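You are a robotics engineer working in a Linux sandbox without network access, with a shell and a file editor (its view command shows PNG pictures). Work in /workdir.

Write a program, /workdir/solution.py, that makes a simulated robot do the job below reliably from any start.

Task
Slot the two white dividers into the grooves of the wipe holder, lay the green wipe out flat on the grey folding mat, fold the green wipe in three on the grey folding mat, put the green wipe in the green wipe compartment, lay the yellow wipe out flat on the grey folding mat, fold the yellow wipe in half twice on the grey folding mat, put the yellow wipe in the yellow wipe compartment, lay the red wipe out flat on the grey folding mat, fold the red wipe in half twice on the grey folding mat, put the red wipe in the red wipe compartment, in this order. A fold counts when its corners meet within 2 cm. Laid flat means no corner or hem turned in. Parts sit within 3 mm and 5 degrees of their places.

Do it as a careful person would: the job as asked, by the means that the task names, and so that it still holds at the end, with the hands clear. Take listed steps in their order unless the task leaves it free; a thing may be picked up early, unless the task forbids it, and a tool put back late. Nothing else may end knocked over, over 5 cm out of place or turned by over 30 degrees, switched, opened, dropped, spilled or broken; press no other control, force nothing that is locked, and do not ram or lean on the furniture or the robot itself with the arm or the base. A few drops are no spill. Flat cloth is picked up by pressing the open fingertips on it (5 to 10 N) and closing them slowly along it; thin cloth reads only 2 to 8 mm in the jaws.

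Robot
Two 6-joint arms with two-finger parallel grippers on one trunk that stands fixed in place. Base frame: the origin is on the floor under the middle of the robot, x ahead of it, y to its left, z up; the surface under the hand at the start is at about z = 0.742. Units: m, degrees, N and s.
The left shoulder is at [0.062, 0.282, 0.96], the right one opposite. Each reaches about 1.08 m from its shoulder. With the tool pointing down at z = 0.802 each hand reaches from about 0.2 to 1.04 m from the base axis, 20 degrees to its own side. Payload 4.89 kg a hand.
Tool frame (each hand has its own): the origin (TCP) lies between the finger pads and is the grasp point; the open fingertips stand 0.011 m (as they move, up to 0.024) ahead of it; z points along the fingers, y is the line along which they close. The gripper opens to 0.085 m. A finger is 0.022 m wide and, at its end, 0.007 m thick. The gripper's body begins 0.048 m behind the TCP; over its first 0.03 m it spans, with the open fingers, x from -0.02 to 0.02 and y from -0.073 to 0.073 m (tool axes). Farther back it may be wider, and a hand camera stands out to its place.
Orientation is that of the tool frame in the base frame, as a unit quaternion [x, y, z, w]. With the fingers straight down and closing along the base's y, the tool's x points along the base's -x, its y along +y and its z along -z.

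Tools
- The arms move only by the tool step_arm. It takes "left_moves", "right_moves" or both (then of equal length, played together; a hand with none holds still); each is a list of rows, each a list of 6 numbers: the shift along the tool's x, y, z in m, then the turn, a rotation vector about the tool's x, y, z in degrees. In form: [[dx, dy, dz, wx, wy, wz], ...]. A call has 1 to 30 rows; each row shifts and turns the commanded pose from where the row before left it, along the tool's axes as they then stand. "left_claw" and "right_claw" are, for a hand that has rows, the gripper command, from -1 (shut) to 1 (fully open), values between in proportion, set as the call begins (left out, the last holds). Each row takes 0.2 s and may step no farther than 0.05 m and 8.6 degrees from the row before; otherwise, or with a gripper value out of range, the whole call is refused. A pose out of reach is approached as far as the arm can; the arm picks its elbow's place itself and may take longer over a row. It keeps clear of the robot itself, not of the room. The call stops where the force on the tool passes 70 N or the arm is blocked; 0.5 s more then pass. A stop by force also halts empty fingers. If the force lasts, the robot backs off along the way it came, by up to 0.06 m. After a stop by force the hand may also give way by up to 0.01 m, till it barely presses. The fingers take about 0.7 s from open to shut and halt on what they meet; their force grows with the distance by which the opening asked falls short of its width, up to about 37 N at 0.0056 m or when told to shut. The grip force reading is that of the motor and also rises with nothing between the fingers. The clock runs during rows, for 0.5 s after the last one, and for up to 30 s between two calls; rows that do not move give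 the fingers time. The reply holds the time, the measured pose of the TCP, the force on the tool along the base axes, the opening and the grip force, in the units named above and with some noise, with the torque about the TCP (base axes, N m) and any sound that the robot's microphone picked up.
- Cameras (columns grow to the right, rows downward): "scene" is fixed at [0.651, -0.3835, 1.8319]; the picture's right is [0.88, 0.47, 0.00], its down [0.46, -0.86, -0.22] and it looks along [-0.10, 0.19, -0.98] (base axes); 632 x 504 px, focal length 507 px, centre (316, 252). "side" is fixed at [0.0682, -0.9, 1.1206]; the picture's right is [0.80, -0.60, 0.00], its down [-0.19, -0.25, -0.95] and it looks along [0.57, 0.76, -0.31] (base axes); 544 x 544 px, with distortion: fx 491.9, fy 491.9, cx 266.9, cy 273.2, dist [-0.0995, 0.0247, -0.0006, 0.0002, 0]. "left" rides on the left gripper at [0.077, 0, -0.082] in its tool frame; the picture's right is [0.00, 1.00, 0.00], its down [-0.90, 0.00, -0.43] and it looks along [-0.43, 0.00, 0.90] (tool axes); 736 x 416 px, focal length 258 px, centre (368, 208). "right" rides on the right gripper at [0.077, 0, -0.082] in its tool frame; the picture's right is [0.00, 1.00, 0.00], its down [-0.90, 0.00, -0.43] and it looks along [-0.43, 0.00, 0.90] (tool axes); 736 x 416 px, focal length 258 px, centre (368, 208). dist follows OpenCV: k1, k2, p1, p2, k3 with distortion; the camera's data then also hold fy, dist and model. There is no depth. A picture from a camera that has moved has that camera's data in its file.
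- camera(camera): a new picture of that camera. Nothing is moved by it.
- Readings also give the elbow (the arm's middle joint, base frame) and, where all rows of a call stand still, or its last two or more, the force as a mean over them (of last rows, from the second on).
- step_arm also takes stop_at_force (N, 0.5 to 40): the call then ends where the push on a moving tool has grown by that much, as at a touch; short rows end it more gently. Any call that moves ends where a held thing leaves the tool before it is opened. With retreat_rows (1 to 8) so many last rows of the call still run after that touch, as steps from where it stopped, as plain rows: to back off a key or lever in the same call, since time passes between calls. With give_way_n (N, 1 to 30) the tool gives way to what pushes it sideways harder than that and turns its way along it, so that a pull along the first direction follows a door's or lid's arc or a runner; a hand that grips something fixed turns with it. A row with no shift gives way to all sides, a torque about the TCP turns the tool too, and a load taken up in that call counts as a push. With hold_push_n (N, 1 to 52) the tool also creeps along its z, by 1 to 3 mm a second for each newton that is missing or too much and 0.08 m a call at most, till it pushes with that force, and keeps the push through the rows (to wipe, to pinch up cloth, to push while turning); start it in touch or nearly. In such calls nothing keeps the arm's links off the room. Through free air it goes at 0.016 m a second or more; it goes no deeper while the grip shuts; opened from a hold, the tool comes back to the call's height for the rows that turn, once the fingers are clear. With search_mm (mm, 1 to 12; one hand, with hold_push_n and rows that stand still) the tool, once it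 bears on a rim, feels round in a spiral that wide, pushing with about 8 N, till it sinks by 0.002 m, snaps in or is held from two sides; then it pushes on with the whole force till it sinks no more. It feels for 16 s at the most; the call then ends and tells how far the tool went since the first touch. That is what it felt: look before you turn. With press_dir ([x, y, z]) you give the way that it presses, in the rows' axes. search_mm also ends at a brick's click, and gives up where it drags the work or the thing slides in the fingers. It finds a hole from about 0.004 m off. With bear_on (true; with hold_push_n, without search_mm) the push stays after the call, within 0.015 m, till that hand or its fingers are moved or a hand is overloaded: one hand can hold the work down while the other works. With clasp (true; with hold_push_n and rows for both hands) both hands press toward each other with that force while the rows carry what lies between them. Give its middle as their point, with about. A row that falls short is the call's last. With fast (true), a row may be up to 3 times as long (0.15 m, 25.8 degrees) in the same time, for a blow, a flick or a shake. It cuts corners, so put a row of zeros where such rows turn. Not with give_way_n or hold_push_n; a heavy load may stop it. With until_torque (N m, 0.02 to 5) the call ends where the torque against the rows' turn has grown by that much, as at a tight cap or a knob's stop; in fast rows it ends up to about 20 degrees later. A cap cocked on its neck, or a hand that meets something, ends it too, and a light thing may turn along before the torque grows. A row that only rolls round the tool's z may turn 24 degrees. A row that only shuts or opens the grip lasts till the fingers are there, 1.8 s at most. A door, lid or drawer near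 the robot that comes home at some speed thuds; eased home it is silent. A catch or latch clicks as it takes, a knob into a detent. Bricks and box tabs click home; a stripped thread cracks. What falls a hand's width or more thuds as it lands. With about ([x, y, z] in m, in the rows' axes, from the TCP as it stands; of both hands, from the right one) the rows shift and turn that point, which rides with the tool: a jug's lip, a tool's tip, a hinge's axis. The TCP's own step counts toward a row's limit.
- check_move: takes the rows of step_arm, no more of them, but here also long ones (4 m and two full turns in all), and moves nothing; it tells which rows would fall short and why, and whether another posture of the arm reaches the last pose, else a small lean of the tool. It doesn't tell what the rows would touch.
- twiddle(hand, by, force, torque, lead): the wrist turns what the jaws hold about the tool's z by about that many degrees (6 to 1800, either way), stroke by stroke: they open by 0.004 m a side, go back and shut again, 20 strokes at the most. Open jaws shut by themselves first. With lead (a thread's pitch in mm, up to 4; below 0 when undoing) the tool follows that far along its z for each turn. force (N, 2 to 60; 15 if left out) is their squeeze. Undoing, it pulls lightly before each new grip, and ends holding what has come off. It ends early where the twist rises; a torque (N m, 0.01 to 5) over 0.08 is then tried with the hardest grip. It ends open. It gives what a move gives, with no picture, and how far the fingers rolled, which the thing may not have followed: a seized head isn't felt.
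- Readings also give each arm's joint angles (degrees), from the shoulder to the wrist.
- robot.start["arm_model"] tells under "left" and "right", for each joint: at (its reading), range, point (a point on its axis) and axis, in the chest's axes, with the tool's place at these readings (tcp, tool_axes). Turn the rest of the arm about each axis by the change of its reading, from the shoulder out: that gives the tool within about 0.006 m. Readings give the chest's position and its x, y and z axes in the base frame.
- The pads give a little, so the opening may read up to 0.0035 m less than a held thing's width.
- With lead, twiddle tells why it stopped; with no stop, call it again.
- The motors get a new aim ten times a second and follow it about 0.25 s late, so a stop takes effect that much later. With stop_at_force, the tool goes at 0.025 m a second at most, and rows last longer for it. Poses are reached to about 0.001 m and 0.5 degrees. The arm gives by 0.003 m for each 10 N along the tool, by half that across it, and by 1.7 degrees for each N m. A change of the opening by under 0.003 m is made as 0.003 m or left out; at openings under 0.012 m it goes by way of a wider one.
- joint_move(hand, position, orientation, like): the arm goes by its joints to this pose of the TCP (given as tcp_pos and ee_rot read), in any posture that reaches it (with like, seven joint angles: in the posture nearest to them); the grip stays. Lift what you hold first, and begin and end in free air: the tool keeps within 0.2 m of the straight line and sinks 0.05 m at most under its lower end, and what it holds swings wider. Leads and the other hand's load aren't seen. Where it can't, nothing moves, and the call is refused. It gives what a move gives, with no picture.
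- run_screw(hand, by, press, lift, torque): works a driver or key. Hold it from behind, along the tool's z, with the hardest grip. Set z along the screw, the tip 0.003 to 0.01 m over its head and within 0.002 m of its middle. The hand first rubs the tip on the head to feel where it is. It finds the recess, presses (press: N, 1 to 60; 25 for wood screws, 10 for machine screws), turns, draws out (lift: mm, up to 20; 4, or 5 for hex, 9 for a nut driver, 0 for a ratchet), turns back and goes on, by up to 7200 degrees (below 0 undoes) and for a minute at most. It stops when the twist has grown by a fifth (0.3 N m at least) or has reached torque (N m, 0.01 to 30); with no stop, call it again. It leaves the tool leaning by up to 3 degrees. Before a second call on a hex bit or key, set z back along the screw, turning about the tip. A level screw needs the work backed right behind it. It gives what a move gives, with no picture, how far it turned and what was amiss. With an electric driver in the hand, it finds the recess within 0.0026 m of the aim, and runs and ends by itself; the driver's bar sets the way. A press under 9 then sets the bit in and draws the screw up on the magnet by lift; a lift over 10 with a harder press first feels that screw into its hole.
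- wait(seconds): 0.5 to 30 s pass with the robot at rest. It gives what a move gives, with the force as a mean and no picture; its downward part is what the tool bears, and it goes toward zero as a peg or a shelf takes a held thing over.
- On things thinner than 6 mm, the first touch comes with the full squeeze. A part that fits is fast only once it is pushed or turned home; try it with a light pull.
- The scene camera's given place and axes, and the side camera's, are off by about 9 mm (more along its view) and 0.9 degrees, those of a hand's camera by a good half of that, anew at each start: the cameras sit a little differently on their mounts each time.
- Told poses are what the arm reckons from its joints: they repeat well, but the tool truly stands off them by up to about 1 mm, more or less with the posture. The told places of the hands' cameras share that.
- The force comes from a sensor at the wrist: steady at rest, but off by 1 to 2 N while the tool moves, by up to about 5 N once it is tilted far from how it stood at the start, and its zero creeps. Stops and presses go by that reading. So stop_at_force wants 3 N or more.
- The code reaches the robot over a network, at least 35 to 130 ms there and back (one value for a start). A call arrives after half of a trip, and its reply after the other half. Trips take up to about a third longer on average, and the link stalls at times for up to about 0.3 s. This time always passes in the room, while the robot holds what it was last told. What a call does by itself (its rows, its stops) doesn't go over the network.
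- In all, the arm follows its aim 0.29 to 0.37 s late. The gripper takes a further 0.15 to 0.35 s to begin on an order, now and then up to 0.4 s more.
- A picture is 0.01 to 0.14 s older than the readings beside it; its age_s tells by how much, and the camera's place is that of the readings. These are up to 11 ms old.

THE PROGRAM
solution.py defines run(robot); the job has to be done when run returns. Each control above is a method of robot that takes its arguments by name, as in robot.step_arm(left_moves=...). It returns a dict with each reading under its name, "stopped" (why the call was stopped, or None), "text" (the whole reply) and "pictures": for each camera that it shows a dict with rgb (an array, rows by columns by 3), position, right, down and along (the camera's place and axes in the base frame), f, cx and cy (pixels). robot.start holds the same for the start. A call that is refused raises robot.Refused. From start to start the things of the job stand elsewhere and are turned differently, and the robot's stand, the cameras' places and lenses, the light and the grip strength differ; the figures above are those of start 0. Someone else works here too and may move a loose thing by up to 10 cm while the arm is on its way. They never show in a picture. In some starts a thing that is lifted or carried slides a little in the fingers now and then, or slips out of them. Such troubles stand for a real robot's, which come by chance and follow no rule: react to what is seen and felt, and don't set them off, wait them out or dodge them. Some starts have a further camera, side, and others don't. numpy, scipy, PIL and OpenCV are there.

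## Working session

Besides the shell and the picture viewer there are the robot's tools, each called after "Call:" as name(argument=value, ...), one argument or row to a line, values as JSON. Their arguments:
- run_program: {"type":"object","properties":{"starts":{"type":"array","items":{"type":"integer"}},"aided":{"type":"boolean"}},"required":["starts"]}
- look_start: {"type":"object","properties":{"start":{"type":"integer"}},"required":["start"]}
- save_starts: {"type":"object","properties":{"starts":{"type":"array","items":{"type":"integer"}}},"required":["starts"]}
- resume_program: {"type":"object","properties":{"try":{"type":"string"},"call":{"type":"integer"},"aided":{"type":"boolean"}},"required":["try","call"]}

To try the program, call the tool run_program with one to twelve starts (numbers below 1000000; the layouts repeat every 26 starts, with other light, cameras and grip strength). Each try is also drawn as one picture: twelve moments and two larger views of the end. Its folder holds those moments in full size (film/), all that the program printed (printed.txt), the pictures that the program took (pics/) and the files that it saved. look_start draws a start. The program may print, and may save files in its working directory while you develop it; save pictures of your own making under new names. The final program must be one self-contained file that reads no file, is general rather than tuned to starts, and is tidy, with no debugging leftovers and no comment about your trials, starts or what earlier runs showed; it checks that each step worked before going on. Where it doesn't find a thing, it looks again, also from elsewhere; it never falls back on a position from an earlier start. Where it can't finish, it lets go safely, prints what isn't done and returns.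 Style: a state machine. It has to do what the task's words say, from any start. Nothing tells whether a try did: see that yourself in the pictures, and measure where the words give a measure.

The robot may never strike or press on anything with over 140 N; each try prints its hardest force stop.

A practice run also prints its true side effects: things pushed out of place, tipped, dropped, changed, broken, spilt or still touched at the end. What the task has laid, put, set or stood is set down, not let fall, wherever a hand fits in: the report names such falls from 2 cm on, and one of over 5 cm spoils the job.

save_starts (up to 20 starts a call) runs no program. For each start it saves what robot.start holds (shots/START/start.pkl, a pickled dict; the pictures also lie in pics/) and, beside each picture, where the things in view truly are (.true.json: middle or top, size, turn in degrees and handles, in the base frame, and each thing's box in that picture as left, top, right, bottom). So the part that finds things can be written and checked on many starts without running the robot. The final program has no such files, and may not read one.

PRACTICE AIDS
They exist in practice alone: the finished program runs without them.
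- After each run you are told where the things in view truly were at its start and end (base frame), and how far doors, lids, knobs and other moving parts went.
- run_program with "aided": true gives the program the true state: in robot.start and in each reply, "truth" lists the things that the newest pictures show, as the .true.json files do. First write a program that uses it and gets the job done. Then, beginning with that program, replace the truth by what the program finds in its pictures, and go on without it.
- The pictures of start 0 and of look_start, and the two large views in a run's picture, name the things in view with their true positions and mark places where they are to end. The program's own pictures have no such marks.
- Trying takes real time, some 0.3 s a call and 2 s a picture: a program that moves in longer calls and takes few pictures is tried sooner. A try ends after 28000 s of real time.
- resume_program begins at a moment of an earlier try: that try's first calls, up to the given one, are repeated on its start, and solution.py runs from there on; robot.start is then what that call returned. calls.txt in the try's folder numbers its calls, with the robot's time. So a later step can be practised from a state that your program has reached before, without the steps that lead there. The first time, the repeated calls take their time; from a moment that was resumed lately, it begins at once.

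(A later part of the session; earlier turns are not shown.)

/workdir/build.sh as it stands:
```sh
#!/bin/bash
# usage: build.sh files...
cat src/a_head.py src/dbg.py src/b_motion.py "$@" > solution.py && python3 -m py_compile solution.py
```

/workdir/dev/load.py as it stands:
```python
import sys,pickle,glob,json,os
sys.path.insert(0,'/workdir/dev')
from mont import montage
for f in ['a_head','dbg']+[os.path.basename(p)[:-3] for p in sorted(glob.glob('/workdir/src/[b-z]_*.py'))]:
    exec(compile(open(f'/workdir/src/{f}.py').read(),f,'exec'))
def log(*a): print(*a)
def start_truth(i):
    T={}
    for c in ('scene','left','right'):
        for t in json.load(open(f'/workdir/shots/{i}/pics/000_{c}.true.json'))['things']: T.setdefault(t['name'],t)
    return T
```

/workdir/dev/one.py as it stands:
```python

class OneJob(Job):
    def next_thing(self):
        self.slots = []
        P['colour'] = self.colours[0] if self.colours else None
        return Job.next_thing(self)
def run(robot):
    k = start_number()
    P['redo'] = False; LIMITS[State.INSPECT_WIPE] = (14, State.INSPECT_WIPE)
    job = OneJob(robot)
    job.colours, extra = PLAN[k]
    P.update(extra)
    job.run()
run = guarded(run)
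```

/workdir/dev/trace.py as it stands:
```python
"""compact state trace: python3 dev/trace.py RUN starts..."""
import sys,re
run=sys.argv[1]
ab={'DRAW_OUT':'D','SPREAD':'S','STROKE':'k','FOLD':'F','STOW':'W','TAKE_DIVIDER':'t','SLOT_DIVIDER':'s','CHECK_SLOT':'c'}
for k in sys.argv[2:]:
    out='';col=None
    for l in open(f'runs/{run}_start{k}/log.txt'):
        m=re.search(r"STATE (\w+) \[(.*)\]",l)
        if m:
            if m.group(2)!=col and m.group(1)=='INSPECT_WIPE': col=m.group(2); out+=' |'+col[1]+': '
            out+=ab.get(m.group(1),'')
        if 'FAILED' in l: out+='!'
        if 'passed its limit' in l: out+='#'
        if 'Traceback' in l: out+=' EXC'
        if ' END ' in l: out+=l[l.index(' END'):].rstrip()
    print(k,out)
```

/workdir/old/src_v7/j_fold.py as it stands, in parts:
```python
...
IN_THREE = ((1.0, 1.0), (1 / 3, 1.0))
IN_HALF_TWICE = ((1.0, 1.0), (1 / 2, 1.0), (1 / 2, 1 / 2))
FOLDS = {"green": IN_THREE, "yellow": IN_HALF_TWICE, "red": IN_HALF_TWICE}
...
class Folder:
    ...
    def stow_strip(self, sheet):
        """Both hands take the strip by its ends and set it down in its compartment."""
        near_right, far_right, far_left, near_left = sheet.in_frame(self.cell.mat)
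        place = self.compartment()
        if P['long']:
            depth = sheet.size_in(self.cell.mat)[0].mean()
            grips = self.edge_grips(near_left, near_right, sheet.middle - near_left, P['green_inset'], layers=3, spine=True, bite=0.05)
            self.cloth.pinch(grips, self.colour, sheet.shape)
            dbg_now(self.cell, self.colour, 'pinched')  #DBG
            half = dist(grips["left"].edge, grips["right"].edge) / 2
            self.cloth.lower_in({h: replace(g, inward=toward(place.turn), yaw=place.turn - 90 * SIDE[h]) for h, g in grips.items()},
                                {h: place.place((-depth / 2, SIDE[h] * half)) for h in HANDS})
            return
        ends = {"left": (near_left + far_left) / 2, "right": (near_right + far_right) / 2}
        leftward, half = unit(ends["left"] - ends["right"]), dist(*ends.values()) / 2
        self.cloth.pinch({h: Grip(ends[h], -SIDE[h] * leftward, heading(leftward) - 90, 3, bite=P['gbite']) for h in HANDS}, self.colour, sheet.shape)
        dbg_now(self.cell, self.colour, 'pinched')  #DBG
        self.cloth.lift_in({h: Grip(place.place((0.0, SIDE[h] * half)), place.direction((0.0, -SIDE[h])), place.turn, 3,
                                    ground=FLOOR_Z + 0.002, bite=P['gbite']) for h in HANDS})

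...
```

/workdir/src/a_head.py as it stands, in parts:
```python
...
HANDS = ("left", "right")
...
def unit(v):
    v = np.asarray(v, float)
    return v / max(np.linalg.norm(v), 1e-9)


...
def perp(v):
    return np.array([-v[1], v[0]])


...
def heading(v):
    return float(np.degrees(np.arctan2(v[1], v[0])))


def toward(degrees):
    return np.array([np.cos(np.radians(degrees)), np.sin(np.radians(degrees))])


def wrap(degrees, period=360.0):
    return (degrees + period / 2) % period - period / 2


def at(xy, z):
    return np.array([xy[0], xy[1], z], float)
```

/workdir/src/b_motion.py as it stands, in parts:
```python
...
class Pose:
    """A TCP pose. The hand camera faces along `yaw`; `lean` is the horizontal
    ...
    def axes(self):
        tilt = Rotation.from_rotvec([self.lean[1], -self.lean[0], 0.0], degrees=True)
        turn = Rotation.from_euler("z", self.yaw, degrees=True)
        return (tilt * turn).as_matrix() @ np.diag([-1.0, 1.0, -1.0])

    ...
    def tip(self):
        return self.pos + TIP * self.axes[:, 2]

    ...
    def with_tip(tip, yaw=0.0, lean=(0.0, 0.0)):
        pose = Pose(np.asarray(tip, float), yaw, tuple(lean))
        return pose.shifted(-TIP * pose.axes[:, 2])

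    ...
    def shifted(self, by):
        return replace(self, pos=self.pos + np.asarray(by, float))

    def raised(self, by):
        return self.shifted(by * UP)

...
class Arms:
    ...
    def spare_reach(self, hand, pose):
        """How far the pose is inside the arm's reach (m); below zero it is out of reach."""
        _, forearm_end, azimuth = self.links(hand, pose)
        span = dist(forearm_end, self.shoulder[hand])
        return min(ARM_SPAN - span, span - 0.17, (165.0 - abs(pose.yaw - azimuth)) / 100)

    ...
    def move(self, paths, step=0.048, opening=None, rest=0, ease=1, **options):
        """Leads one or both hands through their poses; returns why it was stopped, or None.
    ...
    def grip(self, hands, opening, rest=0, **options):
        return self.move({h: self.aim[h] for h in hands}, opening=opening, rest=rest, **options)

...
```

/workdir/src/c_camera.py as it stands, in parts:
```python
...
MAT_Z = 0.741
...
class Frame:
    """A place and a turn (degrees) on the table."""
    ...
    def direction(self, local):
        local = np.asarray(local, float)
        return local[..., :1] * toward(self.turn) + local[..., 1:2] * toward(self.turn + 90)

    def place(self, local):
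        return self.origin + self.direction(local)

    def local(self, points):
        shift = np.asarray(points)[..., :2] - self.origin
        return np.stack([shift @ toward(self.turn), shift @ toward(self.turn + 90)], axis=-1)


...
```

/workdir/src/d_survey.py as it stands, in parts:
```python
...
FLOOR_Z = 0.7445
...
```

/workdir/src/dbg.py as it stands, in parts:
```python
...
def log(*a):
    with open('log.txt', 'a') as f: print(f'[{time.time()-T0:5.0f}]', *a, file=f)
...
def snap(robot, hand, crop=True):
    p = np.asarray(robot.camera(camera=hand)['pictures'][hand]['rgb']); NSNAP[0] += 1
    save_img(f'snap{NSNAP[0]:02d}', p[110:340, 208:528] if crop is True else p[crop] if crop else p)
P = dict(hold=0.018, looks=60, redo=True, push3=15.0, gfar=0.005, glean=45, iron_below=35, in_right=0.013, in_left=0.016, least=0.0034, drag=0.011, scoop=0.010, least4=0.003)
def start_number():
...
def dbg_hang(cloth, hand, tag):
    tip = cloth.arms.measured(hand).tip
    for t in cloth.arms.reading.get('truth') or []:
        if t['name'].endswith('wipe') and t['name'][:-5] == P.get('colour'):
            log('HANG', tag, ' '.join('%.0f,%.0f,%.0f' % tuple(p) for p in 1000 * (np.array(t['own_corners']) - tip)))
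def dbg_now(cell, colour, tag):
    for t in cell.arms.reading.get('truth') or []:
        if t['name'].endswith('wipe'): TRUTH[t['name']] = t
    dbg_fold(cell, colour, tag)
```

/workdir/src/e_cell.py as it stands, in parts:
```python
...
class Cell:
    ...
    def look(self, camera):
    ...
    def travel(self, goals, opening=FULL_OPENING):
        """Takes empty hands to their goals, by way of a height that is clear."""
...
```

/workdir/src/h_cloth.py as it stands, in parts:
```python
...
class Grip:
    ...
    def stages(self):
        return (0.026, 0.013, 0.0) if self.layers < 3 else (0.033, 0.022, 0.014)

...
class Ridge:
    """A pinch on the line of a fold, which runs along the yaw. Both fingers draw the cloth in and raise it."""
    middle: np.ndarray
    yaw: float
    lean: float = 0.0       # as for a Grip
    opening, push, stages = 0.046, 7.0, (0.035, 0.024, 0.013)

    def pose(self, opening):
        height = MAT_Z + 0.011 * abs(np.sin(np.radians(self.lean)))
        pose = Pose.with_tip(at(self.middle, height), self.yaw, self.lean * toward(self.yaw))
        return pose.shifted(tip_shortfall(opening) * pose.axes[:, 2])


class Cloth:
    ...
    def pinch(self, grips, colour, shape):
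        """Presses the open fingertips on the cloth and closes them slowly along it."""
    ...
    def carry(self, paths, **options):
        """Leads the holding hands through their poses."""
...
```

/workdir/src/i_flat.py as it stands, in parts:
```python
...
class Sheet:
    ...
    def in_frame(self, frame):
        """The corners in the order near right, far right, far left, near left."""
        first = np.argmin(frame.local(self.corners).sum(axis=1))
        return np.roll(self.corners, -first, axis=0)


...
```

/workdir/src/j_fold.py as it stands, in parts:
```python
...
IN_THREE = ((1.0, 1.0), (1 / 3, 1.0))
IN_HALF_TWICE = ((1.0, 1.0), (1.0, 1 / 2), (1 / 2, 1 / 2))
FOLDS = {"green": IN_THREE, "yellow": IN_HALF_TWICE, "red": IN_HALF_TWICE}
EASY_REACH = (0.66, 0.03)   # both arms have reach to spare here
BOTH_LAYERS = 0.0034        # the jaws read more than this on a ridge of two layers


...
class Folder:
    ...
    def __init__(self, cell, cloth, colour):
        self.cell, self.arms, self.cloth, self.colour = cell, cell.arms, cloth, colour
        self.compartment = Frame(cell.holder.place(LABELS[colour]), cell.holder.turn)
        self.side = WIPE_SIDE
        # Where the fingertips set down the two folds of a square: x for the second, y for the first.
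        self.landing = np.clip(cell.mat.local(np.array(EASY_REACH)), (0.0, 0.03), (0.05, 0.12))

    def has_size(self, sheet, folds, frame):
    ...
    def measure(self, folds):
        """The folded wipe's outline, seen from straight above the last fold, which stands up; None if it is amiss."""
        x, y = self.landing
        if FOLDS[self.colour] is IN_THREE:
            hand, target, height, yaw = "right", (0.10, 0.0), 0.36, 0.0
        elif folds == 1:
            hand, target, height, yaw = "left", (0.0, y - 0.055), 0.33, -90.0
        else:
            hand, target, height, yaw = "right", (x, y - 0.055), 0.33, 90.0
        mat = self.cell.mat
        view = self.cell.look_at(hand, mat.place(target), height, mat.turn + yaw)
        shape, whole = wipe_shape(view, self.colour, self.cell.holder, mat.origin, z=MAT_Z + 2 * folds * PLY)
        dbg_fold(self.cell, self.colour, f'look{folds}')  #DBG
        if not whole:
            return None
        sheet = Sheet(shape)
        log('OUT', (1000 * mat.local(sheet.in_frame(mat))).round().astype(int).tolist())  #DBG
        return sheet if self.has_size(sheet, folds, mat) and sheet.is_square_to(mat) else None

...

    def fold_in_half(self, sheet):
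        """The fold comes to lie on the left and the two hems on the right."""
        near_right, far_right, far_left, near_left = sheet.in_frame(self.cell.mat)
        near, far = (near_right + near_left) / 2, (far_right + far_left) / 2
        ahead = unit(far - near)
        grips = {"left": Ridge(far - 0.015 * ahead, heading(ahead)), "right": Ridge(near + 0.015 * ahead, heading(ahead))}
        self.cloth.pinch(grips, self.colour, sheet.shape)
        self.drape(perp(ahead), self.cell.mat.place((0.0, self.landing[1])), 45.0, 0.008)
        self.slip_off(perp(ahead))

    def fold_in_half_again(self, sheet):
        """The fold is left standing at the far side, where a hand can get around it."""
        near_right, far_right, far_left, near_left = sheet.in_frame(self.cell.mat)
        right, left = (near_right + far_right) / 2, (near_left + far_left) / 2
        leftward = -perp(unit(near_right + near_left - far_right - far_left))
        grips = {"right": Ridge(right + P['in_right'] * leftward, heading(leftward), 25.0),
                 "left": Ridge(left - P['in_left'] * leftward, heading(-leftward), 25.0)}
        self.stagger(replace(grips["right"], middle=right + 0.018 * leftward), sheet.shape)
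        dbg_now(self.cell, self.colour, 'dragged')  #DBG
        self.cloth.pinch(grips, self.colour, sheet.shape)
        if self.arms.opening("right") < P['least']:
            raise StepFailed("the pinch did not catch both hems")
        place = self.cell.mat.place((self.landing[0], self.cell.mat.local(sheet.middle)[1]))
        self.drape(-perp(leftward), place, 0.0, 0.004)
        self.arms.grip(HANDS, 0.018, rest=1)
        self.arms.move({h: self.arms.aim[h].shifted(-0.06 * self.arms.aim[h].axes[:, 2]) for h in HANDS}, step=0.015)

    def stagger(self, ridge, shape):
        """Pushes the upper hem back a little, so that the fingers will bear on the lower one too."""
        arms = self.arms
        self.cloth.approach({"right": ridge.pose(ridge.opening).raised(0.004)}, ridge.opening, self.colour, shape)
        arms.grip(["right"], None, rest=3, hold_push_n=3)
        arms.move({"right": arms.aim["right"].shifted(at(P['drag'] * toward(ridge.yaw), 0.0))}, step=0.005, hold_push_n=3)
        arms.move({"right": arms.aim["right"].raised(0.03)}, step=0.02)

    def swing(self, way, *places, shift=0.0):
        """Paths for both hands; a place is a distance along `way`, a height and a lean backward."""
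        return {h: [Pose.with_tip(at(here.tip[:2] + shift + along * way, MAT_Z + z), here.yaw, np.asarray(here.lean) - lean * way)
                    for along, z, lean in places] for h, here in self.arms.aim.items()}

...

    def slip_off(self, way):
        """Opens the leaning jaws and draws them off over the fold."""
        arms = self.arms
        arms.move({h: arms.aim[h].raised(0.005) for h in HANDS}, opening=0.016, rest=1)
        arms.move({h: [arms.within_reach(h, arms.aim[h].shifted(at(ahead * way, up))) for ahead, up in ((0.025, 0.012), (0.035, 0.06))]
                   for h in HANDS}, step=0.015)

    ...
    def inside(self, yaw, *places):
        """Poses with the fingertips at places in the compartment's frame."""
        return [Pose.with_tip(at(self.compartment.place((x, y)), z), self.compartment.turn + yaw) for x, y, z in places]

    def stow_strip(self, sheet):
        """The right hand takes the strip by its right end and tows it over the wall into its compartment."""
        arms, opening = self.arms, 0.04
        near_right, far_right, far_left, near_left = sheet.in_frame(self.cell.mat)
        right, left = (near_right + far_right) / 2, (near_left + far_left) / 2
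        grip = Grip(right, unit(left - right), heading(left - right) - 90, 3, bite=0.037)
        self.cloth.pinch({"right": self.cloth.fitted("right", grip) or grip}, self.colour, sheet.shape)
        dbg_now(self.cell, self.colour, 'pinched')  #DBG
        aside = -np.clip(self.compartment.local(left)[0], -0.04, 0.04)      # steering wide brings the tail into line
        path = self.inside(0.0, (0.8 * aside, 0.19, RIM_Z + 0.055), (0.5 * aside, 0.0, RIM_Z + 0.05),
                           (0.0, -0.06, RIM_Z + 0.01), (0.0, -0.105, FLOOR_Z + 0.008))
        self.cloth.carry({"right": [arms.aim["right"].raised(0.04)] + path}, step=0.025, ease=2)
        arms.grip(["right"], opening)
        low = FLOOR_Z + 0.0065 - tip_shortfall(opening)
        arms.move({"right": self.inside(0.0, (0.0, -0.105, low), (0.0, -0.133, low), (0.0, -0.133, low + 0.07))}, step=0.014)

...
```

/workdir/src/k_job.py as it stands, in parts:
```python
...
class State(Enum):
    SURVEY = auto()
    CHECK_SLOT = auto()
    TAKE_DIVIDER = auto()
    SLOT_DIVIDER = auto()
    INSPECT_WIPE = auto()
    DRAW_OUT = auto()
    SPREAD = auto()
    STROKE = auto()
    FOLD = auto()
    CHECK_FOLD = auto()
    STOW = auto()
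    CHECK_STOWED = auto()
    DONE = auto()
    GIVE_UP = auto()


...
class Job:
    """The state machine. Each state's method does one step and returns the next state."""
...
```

```bash
cd /workdir; cat > dev/folds.py <<'E'
"""fold / stow lines: python3 dev/folds.py RUN colourletter starts..."""
import sys,re,os
run,c=sys.argv[1:3]
pat=os.environ.get('PAT',r'turned |dragged|look[12] |STOWED|OUT|BEYOND|FAILED|HANG|PINCH|lean|pinched|STEP')
for k in sys.argv[3:]:
    print('==',k); col=None; st=None; last=None
    for l in open(f'runs/{run}_start{k}/log.txt'):
        l=re.sub(r'^\[ *\d+\] +','',l.rstrip())
        m=re.search(r"STATE (\w+) \['(.)",l)
        if m:
            st,col=m.groups()
            if col in c and st=='FOLD' and last and 'look0' in last: print(last); last=None
            continue
        if col is None or col not in c: continue
        l=re.sub(r'\.0\b|\.(?=[ \]])','',l); l=re.sub(r' +',' ',l).replace("'",'').replace(', ',',').replace('[ ','[').replace('TRUE ','')
        if l.startswith('look0'): last=l
        elif st in('STOW','FOLD','CHECK_FOLD','CHECK_STOWED') and re.match(pat,l):
            print(' '+l, end='\n' if not re.match('PINCH|lean|BEYOND|look[12]',l) else '')
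E
python3 dev/trace.py 078 14 9 19 10 23 8; python3 dev/folds.py 078 gyr 14 9 19 10 23 8
```

```text
14  |y: DSFF!SSSSFFW!W END [] 370
9  |r: DSFFW END [] 178
19  |g: DSSSS!SSkSFW END [] 319
10  |g: DSSFW END [] 158
23  |y: DSFF!SSSFF!SDSSkFF!S END ['the yellow wipe'] 509
8  |r: DSSSFFW END [] 228
== 14
look0 y 0.98 145,-130,9 -128,-116,2 -111,161,1 152,137,1
 PINCH [(l,R,0,0.0041),(r,R,0,0.0024)] HANG high 255,-41,-123 -13,-0,-120 -15,22,-124 252,-10,-124
 look1 y 0.51 126,-11,19 -145,5,4 -148,2,1 123,-8,11 max2d 4 3d 9 OUT [[-148,-2],[136,-19],[136,121],[-137,138]]
 dragged y 0.51 125,-11,19 -144,4,4 -148,2,1 123,-8,11 max2d 4 3d 9
 PINCH [(r,R,25,0.0027),(l,R,25,0.0043)] FAILED the pinch did not catch both hems
 look1 y 0.45 112,-3,17 -120,-0,4 -129,-6,1 113,-0,11 max2d 11 3d 11 OUT [[-129,-10],[121,-12],[116,129],[-126,129]]
look0 y 0.98 138,145,11 138,-126,15 -132,-133,1 -129,134,1
 PINCH [(l,R,0,0.0027),(r,R,0,0.0024)] HANG high 258,12,-127 244,-29,-108 -13,-24,-118 -5,-4,-118
 look1 y 0.5 142,-2,1 135,20,17 -132,-3,16 -127,-1,11 max2d 23 3d 28 OUT [[-135,-10],[145,-6],[138,129],[-141,132]]
 dragged y 0.51 142,-2,1 134,19,17 -129,-3,14 -127,-1,11 max2d 22 3d 28
 PINCH [(r,R,25,0.0041),(l,R,25,0.0024)] HANG high -2,-10,-128 26,7,-116 -29,7,-120 -21,6,-122
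 look2 y 0.25 -121,-7,1 -109,19,1 -122,7,12 -120,5,12 max2d 29 3d 29 OUT [[-126,-9],[19,-3],[11,132],[-117,143]]
 PINCH 0.0027 pinched y 0.25 -121,-7,2 -109,19,1 -123,6,11 -122,4,11 max2d 29 3d 29
 FAILED the fingers did not get around the fold
 look2 y 0.25 -121,-7,2 -109,19,1 -123,6,11 -122,4,11 max2d 29 3d 29 OUT [[-126,-10],[16,-3],[10,132],[-117,143]]
 PINCH 0.0032 pinched y 0.25 -121,-7,2 -109,19,1 -123,6,11 -122,4,11 max2d 29 3d 29
 HANG high 0.0027 1,-69,-129 25,-45,-117 -15,-52,-126 -10,-54,-127
 STOWED y 0.26 -117,-354,6 -110,-331,4 -116,-344,19 -114,-341,16 max2d 24 3d 24
 BEYOND -5 [6 1]== 9
look0 r 0.96 -132,116,1 135,131,13 163,-132,9 -111,-149,4
 PINCH [(l,R,0,0.0024),(r,R,0,0.0036)] HANG high -21,7,-122 246,21,-125 255,-8,-118 -17,3,-113
 look1 r 0.51 -134,-103,5 141,-84,5 140,-83,20 -133,-98,5 max2d 5 3d 15 OUT [[-134,-109],[150,-94],[129,45],[-140,30]]
 dragged r 0.51 -134,-103,5 141,-84,5 138,-82,21 -131,-98,5 max2d 6 3d 16
 PINCH [(r,R,25,0.0036),(l,R,25,0.0024)] HANG high -5,-15,-125 12,-10,-118 32,-5,-117 -9,-8,-116
 look2 r 0.26 -91,-112,6 -83,-108,3 -84,-107,1 -88,-108,9 max2d 9 3d 10 OUT [[-91,-113],[44,-99],[30,41],[-114,29]]
 PINCH 0.0032 pinched r 0.25 -90,-111,5 -83,-108,3 -83,-106,1 -83,-106,10 max2d 9 3d 10
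 HANG high 0.0027 5,-63,-132 18,-59,-129 35,-50,-119 -10,-62,-122
 STOWED r 0.26 -126,-517,9 -122,-516,7 -108,-521,4 -119,-512,13 max2d 18 3d 19
 BEYOND -5 [5 2]== 19
look0 g 1 -153,156,1 -158,-117,1 117,-132,1 124,143,2
 PINCH [(l,R,0,0.004),(r,R,0,0.0036)] lean 20 turned g 0.35 13,143,19 25,-125,5 101,-129,1 104,149,3
 look1 g 0.35 13,143,19 25,-125,5 101,-129,1 104,149,3 OUT [[5,-128],[102,-136],[104,150],[14,156]]
 PINCH [(r,3,0,0.0088)] pinched g 0.32 13,141,19 34,-109,11 75,-106,21 104,149,3 max2d 41 3d 42
 STOWED g 0.39 59,-232,17 80,-487,4 141,-407,44 79,-200,36 max2d 38 3d 42
 BEYOND 14 [6 25]== 10
look0 g 1 143,149,1 -131,149,6 -131,-127,6 139,-127,13
 PINCH [(l,R,0,0.0049),(r,R,0,0.0029)] lean 45 turned g 0.35 125,151,1 38,133,17 62,-130,9 142,-124,10
 look1 g 0.35 125,151,1 38,133,17 62,-130,9 142,-124,10 OUT [[43,-134],[142,-128],[124,154],[29,154]]
 PINCH [(r,3,0,0.0064)] pinched g 0.33 125,151,1 38,133,17 59,-101,30 128,-118,23
 STOWED g 0.36 147,-227,6 65,-237,18 76,-502,25 150,-504,14
 BEYOND -12 [-2 1]== 23
look0 y 0.99 -135,-124,10 133,-121,14 129,151,12 -144,149,1
 PINCH [(l,R,0,0.0029),(r,R,0,0.0025)] HANG high -12,-19,-118 254,-16,-125 257,21,-127 -8,-7,-127
 look1 y 0.52 -134,-4,12 131,-2,20 142,-3,1 -136,-9,2 max2d 11 3d 22 OUT [[-139,-13],[142,-9],[137,131],[-139,126]]
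 dragged y 0.52 -133,-3,12 129,-2,20 142,-3,1 -136,-9,2 max2d 13 3d 23
 PINCH [(r,R,25,0.0032),(l,R,25,0.0029)] FAILED the pinch did not catch both hems
 look1 y 0.46 -110,-11,13 117,-0,17 133,3,1 -112,-17,2 max2d 16 3d 23 OUT [[-116,-19],[135,-3],[119,137],[-127,118]]
look0 y 1 127,-127,13 156,143,9 -117,167,11 -141,-106,3
 PINCH [(l,R,0,0.0025),(r,R,0,0.0029)] HANG high 254,-45,-122 260,-20,-124 -12,9,-121 -11,-1,-124
 look1 y 0.51 119,-12,19 126,-14,4 -150,8,1 -149,9,5 max2d 7 3d 17 OUT [[-153,4],[128,-20],[140,119],[-140,142]]
 dragged y 0.51 119,-12,19 126,-14,4 -150,8,1 -149,8,4 max2d 7 3d 17
 PINCH [(r,R,25,0.0025),(l,R,25,0.0044)] FAILED the pinch did not catch both hems
 look1 y 0.46 106,-3,14 123,-0,6 -144,21,1 -131,21,4 max2d 17 3d 19 OUT [[-150,7],[128,-18],[111,121],[-114,142]]
look0 y 0.96 101,-134,12 -160,-135,1 -168,140,1 106,140,1
 PINCH [(l,R,0,0.0025),(r,R,0,0.0029)] HANG high 258,-30,-121 -4,1,-124 -9,-1,-127 260,-12,-116
 look1 y 0.52 136,-3,19 -129,-5,4 -135,-7,4 142,-1,10 max2d 6 3d 11 OUT [[-139,-12],[143,-10],[138,131],[-137,128]]
 dragged y 0.52 135,-3,19 -129,-5,4 -135,-7,4 142,-1,9 max2d 7 3d 12
 PINCH [(r,R,25,0.0032),(l,R,25,0.0065)] FAILED the pinch did not catch both hems
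 look1 y 0.43 116,-3,20 -105,-3,4 -113,-12,4 127,-1,10 max2d 12 3d 15 OUT [[-116,-16],[129,-7],[120,129],[-116,123]]
== 8
look0 r 0.99 -134,142,1 -139,-122,2 136,-130,4 134,142,14
 PINCH [(l,R,0,0.0023),(r,R,0,0.0029)] HANG high -13,5,-119 -9,6,-115 260,-14,-121 248,14,-125
 look1 r 0.49 -139,-75,15 -136,-86,7 135,-95,5 119,-86,1 max2d 18 3d 19 OUT [[-141,-96],[140,-101],[139,37],[-142,45]]
 dragged r 0.49 -138,-75,16 -135,-86,8 133,-94,5 119,-86,1 max2d 16 3d 17
 PINCH [(r,R,25,0.004),(l,R,25,0.0044)] HANG high -23,16,-135 -18,6,-119 7,-10,-115 -5,-6,-101
 look2 r 0.28 -90,-78,10 -69,-73,8 -59,-99,5 -53,-90,14 max2d 39 3d 39 OUT [[-93,-93],[65,-104],[58,39],[-76,55]]
 PINCH 0.0036 pinched r 0.26 -87,-77,10 -64,-73,9 -59,-99,5 -53,-91,14 max2d 37 3d 37
 HANG high 0.0029 -14,-32,-137 -13,-48,-111 1,-54,-124 -10,-57,-105
 STOWED r 0.27 -128,-500,14 -105,-505,14 -108,-520,7 -96,-515,16 max2d 35 3d 35
 BEYOND 2 [4 2]
```

```bash
cd /workdir; N=3 python3 dev/pick.py 078 'look[12] [yr]' 0.16 4 1.0 14 9 23 8
```

```text
(no output)
```

View /workdir/tmp/v.png

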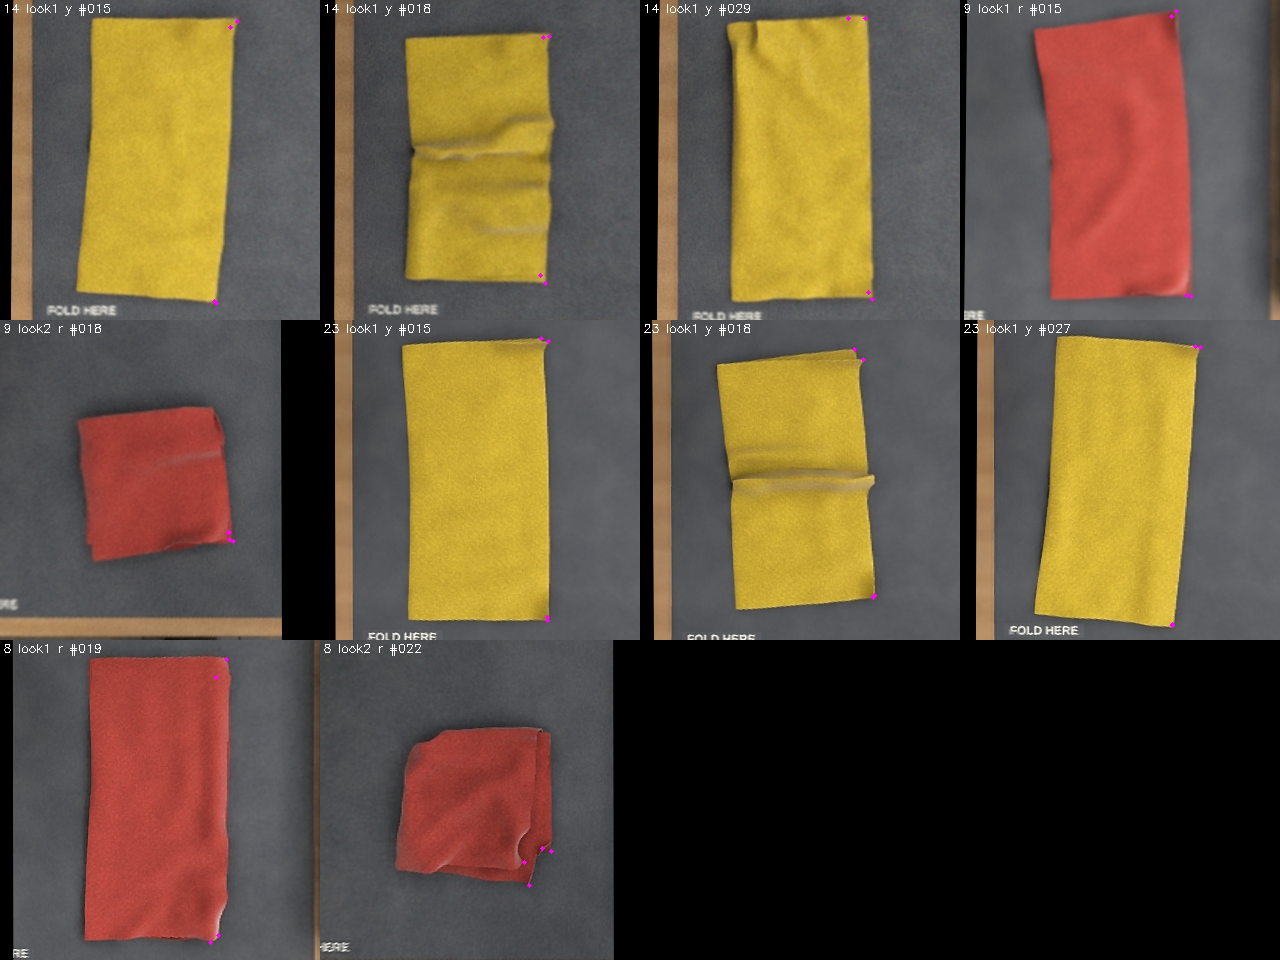

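```bash
cd /workdir; cat > tmp/raw.py <<'E'
import sys,pickle,glob,cv2,numpy as np
cols=int(sys.argv[1]); crop=eval(sys.argv[2]); sc=float(sys.argv[3]); ims=[]
for a in sys.argv[4:]:
    run,k,ns=a.split(':')
    for n in ns.split(','):
        f=glob.glob(f'runs/{run}_start{k}/look{int(n):03d}_*.pkl')[0]; d=pickle.load(open(f,'rb'))
        im=np.ascontiguousarray(d['pic']['rgb'][crop[0]:crop[1],crop[2]:crop[3],::-1]).astype(np.uint8)
        im=cv2.resize(im,None,fx=sc,fy=sc); cv2.putText(im,f'{k} #{n}',(3,12),0,0.4,(255,255,255),1); ims.append(im)
while len(ims)%cols: ims.append(np.zeros_like(ims[0]))
cv2.imwrite('tmp/v.png',np.vstack([np.hstack(ims[i:i+cols]) for i in range(0,len(ims),cols)]))
E
python3 tmp/raw.py 3 '(40,300,108,628)' 0.82 078:14:16,17,30,31 078:23:16,17,28,29 078:8:20,21 078:9:16,17
```

```text
(no output)
```

View /workdir/tmp/v.png

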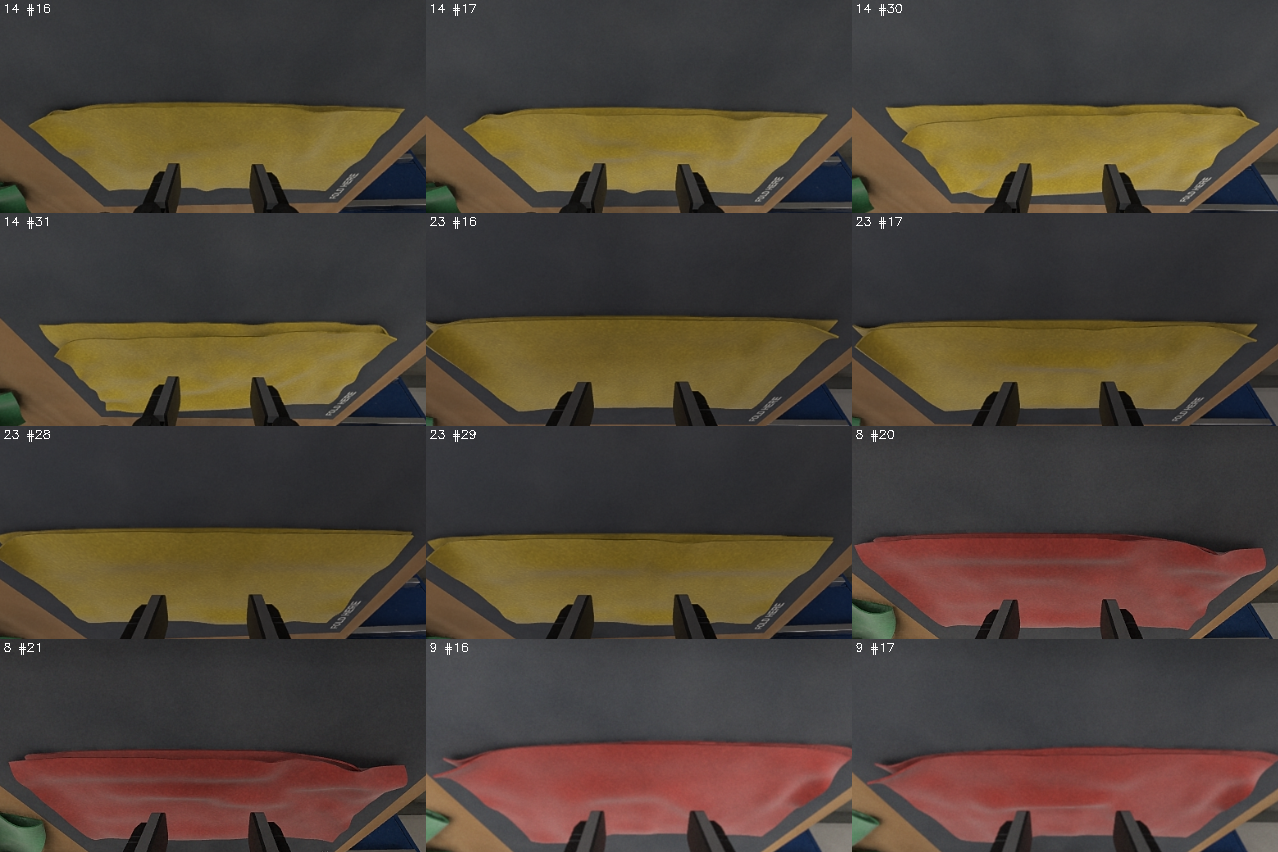

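```bash
cd /workdir; N=2 python3 dev/pick.py 078 'look1 g|STOWED g' 0.18 4 0.88 19 10; cp tmp/v.png tmp/v1.png; for k in 19 10; do grep -n "STATE STOW" -A14 runs/078_start$k/log.txt | cut -c1-170 | sed -E 's/\[ *[0-9]+\] +//; s/\([0-9.]+s, real [0-9.]+\) //'; done; grep -B4 -A2 FAILED runs/078_start19/log.txt | cut -c1-330
```

```text
236:STATE STOW ['green'] 293
237-t=295.2 l [0.4794, 0.3162, 1.0503] e1 F[-0.1, 0.8, 0.1] o0.0424 r [0.6924, -0.2217, 0.8113] e1 F[-0.4, -0.2, 0.4] o0.0424 {'fast': True}  [
238-look 28 right
239-moved? 519 0
240-t=296.5 r [0.693, -0.2215, 0.7692] e1 F[-0.6, -0.2, 0.2] o0.0424   ['stops so far: 1']
241-t=297.9 r [0.6931, -0.2206, 0.7644] e4 F[-3.6, -0.8, 19.3] o0.0445 {'hold_push_n': 15.0}  ['stops so far: 1']
242-t=299.5 r [0.693, -0.2175, 0.7658] e4 F[-2.5, -0.9, 17.2] o0.0345 {'hold_push_n': 15.0}  ['stops so far: 1']
243-t=301.1 r [0.6931, -0.2129, 0.7665] e5 F[-1.2, -2.5, 15.0] o0.0227 {'hold_push_n': 15.0}  ['stops so far: 1']
244-t=302.7 r [0.6928, -0.21, 0.7671] e6 F[0.0, -1.9, 15.9] o0.014 {'hold_push_n': 15.0}  ['stops so far: 1']
245-t=303.9 r [0.6925, -0.2095, 0.7674] e1 F[0.9, -2.3, 6.7] o0.0137   ['stops so far: 1']
246-t=305.9 r [0.6923, -0.2093, 0.7675] e0 F[0.8, -0.3, 6.4] o0.0088   ['stops so far: 1']
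247-PINCH [('r', 3, 0, 0.0088)]
248-TRUE pinched g 0.32 13,141,19 34,-109,11 75,-106,21 104,149,3 max2d 41 3d 42
249-t=311.1 r [0.741, -0.5776, 0.7733] e4 F[-0.1, -0.1, 0.6] o0.0085   ['stops so far: 1']
250-t=312.4 r [0.741, -0.5776, 0.7732] e0 F[0.4, -0.3, 0.6] o0.0404   ['stops so far: 1']
119:STATE STOW ['green'] 134
120-t=136.9 l [0.4803, 0.4662, 1.0502] e0 F[-0.3, 0.1, 0.3] o0.042 r [0.579, -0.07, 0.8103] e0 F[0.1, -0.4, 0.2] o0.0423 {'fast': True}  
121-look 18 right
122-moved? 566 0
123-t=138.2 r [0.579, -0.0697, 0.7684] e0 F[-0.1, -0.5, 0.2] o0.0423   
124-t=139.5 r [0.5792, -0.0689, 0.7644] e4 F[-5.4, -2.2, 18.8] o0.0441 {'hold_push_n': 15.0}  
125-t=141.0 r [0.579, -0.0664, 0.7657] e4 F[-1.6, -0.6, 16.7] o0.0336 {'hold_push_n': 15.0}  
126-t=142.8 r [0.5787, -0.0609, 0.7667] e4 F[-0.6, 0.7, 15.1] o0.0203 {'hold_push_n': 15.0}  
127-t=143.7 r [0.5786, -0.058, 0.767] e4 F[-0.7, -1.1, 15.8] o0.0113 {'hold_push_n': 15.0}  
128-t=144.5 r [0.5783, -0.058, 0.7673] e1 F[2.0, 1.1, 3.7] o0.0113   
129-t=145.8 r [0.578, -0.0579, 0.7675] e1 F[0.2, -0.1, 6.8] o0.0064   
130-PINCH [('r', 3, 0, 0.0064)]
131-TRUE pinched g 0.33 125,151,1 38,133,17 59,-101,30 128,-118,23 
132-t=150.7 r [0.5917, -0.4286, 0.7745] e2 F[0.4, 0.6, 1.5] o0.0052   
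133-t=152.1 r [0.5917, -0.4286, 0.7744] e0 F[0.8, 0.1, 0.0] o0.04   
[  324] CHOICE 0.95 [('l', array([-0.111, -0.066]), -7, 1), ('r', array([ 0.132, -0.093]), 174, 1)]
[  324] STATE SPREAD ['green'] 142
[  326]   t=145.3 (3.6s, real 2.2) l [0.5421, -0.1491, 0.9265] e118 F[0.0, -0.1, 0.4] o0.0393 r [0.7222, -0.2302, 0.9203] e124 F[-0.8, 0.3, 0.9] o0.0387 {'fast': True}  ['right hand out of reach, approached as far as the arm can: row 8 (row 8: the arm would meet the other arm; short by 0.006 m and 2.0 degrees)']
[  327]   t=146.0 (0.7s, real 0.7) l [0.5422, -0.149, 0.9266] e118 F[-0.2, -0.3, -0.5] o0.0393 r [0.7221, -0.2305, 0.9204] e124 F[-0.9, -0.1, 0.0] o0.0387 {'fast': True} stopped in row 1 (left hand): the arm was blocked (arm near the other arm); the commanded pose is now the meas ['left hand out of reach, approached as far as th
[  327] FAILED a hand did not get to its place
[  327] STATE INSPECT_WIPE ['green'] 146
[  329]   t=149.4 (3.4s, real 2.3) l [0.6305, -0.1039, 1.1091] e0 F[-1.0, 0.0, -0.4] o0.0848 r [0.479, -0.5236, 1.05] e1 F[-0.6, -0.6, -0.3] o0.0852 {'fast': True}  ['stops so far: 1']
```

View /workdir/tmp/v1.png

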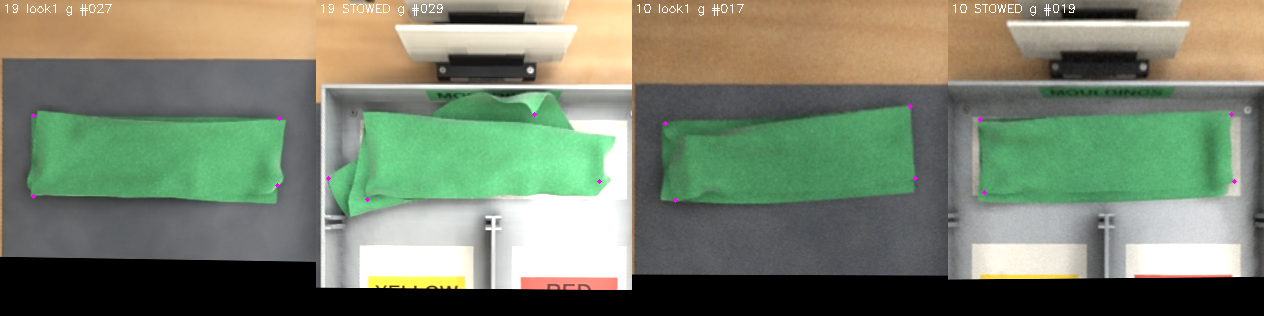

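```bash
cd /workdir; python3 - <<'E'
s=open('src/j_fold.py').read()
s=s.replace('''IN_HALF_TWICE = ((1.0, 1.0), (1.0, 1 / 2), (1 / 2, 1 / 2))''','''IN_HALF_TWICE = ((1.0, 1.0), (1 / 2, 1.0), (1 / 2, 1 / 2))''')
s=s.replace("EASY_REACH = (0.66, 0.03)","EASY_REACH = (0.60, -0.03)")
s=s.replace('''        # Where the fingertips set down the two folds of a square: x for the second, y for the first.
        self.landing = np.clip(cell.mat.local(np.array(EASY_REACH)), (0.0, 0.03), (0.05, 0.12))
''','''        x, y = np.clip(cell.mat.local(np.array(EASY_REACH)), (-0.02, -0.05), (0.08, 0.05))
        self.landings = ((x, 0.012), (x, y))        # where on the mat the two folds of a square are set down
''')
a=s.index("        x, y = self.landing\n"); b=s.index("        mat = self.cell.mat\n        view")
s=s[:a]+'''        if FOLDS[self.colour] is IN_THREE:
            hand, target, height, yaw = "right", (0.10, 0.0), 0.36, 0.0
        elif folds == 1:
            hand, target, height, yaw = "right", np.add(self.landings[0], (-0.02, 0.0)), 0.33, 0.0
        else:
            hand, target, height, yaw = "right", self.landings[1], 0.33, 90.0
'''+s[b:]
a=s.index("    def fold_in_half(self"); b=s.index("    def stagger(")
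s=s[:a]+'''    def fold_in_half(self, sheet):
        """The fold comes to lie at the far side and the two hems at the near side."""
        near_right, far_right, far_left, near_left = sheet.in_frame(self.cell.mat)
        right, left = (near_right + far_right) / 2, (near_left + far_left) / 2
        leftward = unit(left - right)
        grips = {"left": Ridge(left - 0.015 * leftward, heading(-leftward)), "right": Ridge(right + 0.015 * leftward, heading(leftward))}
        self.cloth.pinch(grips, self.colour, sheet.shape)
        self.drape(self.landings[0], P['lean1'], 0.008)
        self.slip_off(toward(self.cell.mat.turn))

    def fold_in_half_again(self, sheet):
        """The hands turn the wipe by a quarter, and leave the new fold standing, so that a hand can get around it."""
        near_right, far_right, far_left, near_left = sheet.in_frame(self.cell.mat)
        near, far = (near_right + near_left) / 2, (far_right + far_left) / 2
        ahead = perp(unit(near_right + far_right - near_left - far_left))
        grips = {"right": Ridge(near + P['in_right'] * ahead, heading(ahead), 25.0),
                 "left": Ridge(far - P['in_left'] * ahead, heading(ahead), -25.0)}
        self.stagger(replace(grips["right"], middle=near + 0.018 * ahead), sheet.shape)
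        self.cloth.pinch(grips, self.colour, sheet.shape)
        dbg_now(self.cell, self.colour, 'pinched')  #DBG
        self.drape(self.landings[1], 0.0, 0.009)
        self.arms.grip(HANDS, 0.018, rest=1)
        self.arms.move({h: self.arms.aim[h].shifted(-0.06 * self.arms.aim[h].axes[:, 2]) for h in HANDS}, step=0.015)

'''+s[b:]
a=s.index("    def swing("); b=s.index("    def slip_off(")
s=s[:a]+'''    def swing(self, way, *places):
        """Paths for both hands; a place is a distance along `way`, a height and a lean backward."""
        return {h: [Pose.with_tip(at(here.tip[:2] + along * way, MAT_Z + z), here.yaw, np.asarray(here.lean) - lean * way)
                    for along, z, lean in places] for h, here in self.arms.aim.items()}

    def drape(self, landing, lean, low):
        """Hangs both halves from the pinched line beyond the table's edge, and draws them over it onto the mat."""
        arms, mat = self.arms, self.cell.mat
        tips = {h: arms.aim[h].tip[:2] for h in HANDS}
        held = Frame(sum(tips.values()) / 2, heading(tips["left"] - tips["right"]) - 90)
        start, end = held.origin, mat.place((BEYOND_EDGE, landing[1]))
        turn, paths = wrap(mat.turn - held.turn), {}
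        for h, here in arms.aim.items():
            def pose(middle, share, z):
                frame = Frame(middle, held.turn + share * turn)
                return Pose.with_tip(at(frame.place(held.local(tips[h])), MAT_Z + z), here.yaw + share * turn,
                                     Frame(middle, share * turn).direction(here.lean))
            paths[h] = [pose(start + t * (end - start), t, 0.155) for t in np.linspace(0.0, 1.0, 7)] + [pose(end, 1.0, 0.155)]
        self.cloth.carry(paths, step=0.035, ease=3)
        dbg_hang(self.cloth, 'right', 'high')  #DBG
        if P['snaps']: snap(self.cell.robot, 'right', (slice(100, 416), slice(168, 568)))  #DBG
        way, length = toward(mat.turn), landing[0] - BEYOND_EDGE
        while lean and min(arms.spare_reach(h, p[0]) for h, p in self.swing(way, (length, low, lean)).items()) < 0.04:
            lean -= 5
        self.cloth.carry(self.swing(way, (0.0, 0.085, 0.0), (0.08, 0.065, 0.0), (length - 0.045, 0.035, 0.6 * lean), (length, low, lean)),
                         step=0.022, ease=2)

'''+s[b:]
s=s.replace('''BOTH_LAYERS = 0.0034        # the jaws read more than this on a ridge of two layers
''','''BEYOND_EDGE = -0.23         # along the mat's x: a wipe that hangs here is clear of the table
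''')
s=s.replace("bite=0.037)","bite=P['gbite'])")
s=s.replace('''        self.cloth.carry({"right": [arms.aim["right"].raised(0.04)] + path}, step=0.025, ease=2)
''','''        if P['snaps']: snap(self.cell.robot, 'right', (slice(100, 416), slice(168, 568)))  #DBG
        self.cloth.carry({"right": [arms.aim["right"].raised(0.06)]}, step=0.025, ease=2)
        dbg_now(self.cell, self.colour, 'pinched up')  #DBG
        if P['snaps']: snap(self.cell.robot, 'right', (slice(100, 416), slice(168, 568)))  #DBG
        self.cloth.carry({"right": path}, step=0.025, ease=2)
''')
s=s.replace("(0.0, -0.105, FLOOR_Z + 0.008))","(0.0, -0.142 + grip.bite, FLOOR_Z + 0.008))").replace("self.inside(0.0, (0.0, -0.105, low),","self.inside(0.0, (0.0, -0.142 + grip.bite, low),")
s=s.replace('''        return sheet if self.has_size''','''        if folds == 2 and P['snaps']:  #DBG
            nr = sheet.in_frame(mat)[0]  #DBG
            self.cell.travel({'right': Pose.with_tip(at(nr + 0.02 * toward(45), MAT_Z + 0.05), 45.0, 25 * toward(45))}); self.cell.look('right')  #DBG
        return sheet if self.has_size''')
open('src/j_fold.py','w').write(s)
s=open('src/h_cloth.py').read()
s=s.replace('''    opening, push, stages = 0.046, 7.0, (0.035, 0.024, 0.013)''','''    opening, push, stages = 0.050, 7.0, (0.038, 0.026, 0.013)''')
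s=s.replace("(0.033, 0.022, 0.014)","tuple(np.linspace(self.opening, 0.014, round(self.bite / 0.01) + 1)[1:])")
open('src/h_cloth.py','w').write(s)
s=open('src/dbg.py').read()
s=s.replace("least4=0.003","least4=0.002, lean1=45, snaps=True, gbite=0.037")
open('src/dbg.py','w').write(s)
E
sed -i 's/LIMITS\[State.INSPECT_WIPE\] = (14/LIMITS[State.INSPECT_WIPE] = (7/' dev/one.py
cat >> dev/one.py <<'E'
_cf = Job.check_fold
def _check(self):
    s = _cf(self)
    return State.DONE if s is State.INSPECT_WIPE and self.folds else s
Job.check_fold = _check
E
cat > dev/plan.py <<'E'
PLAN = {14: (['yellow'], {}), 9: (['red'], {}), 16: (['green'], {'gbite': 0.052}), 10: (['yellow'], {}), 23: (['yellow'], {}), 8: (['red'], {})}
E
./build.sh src/[c-k]_*.py dev/plan.py dev/one.py; python3 -c "import solution"
```

```text
(no output)
```

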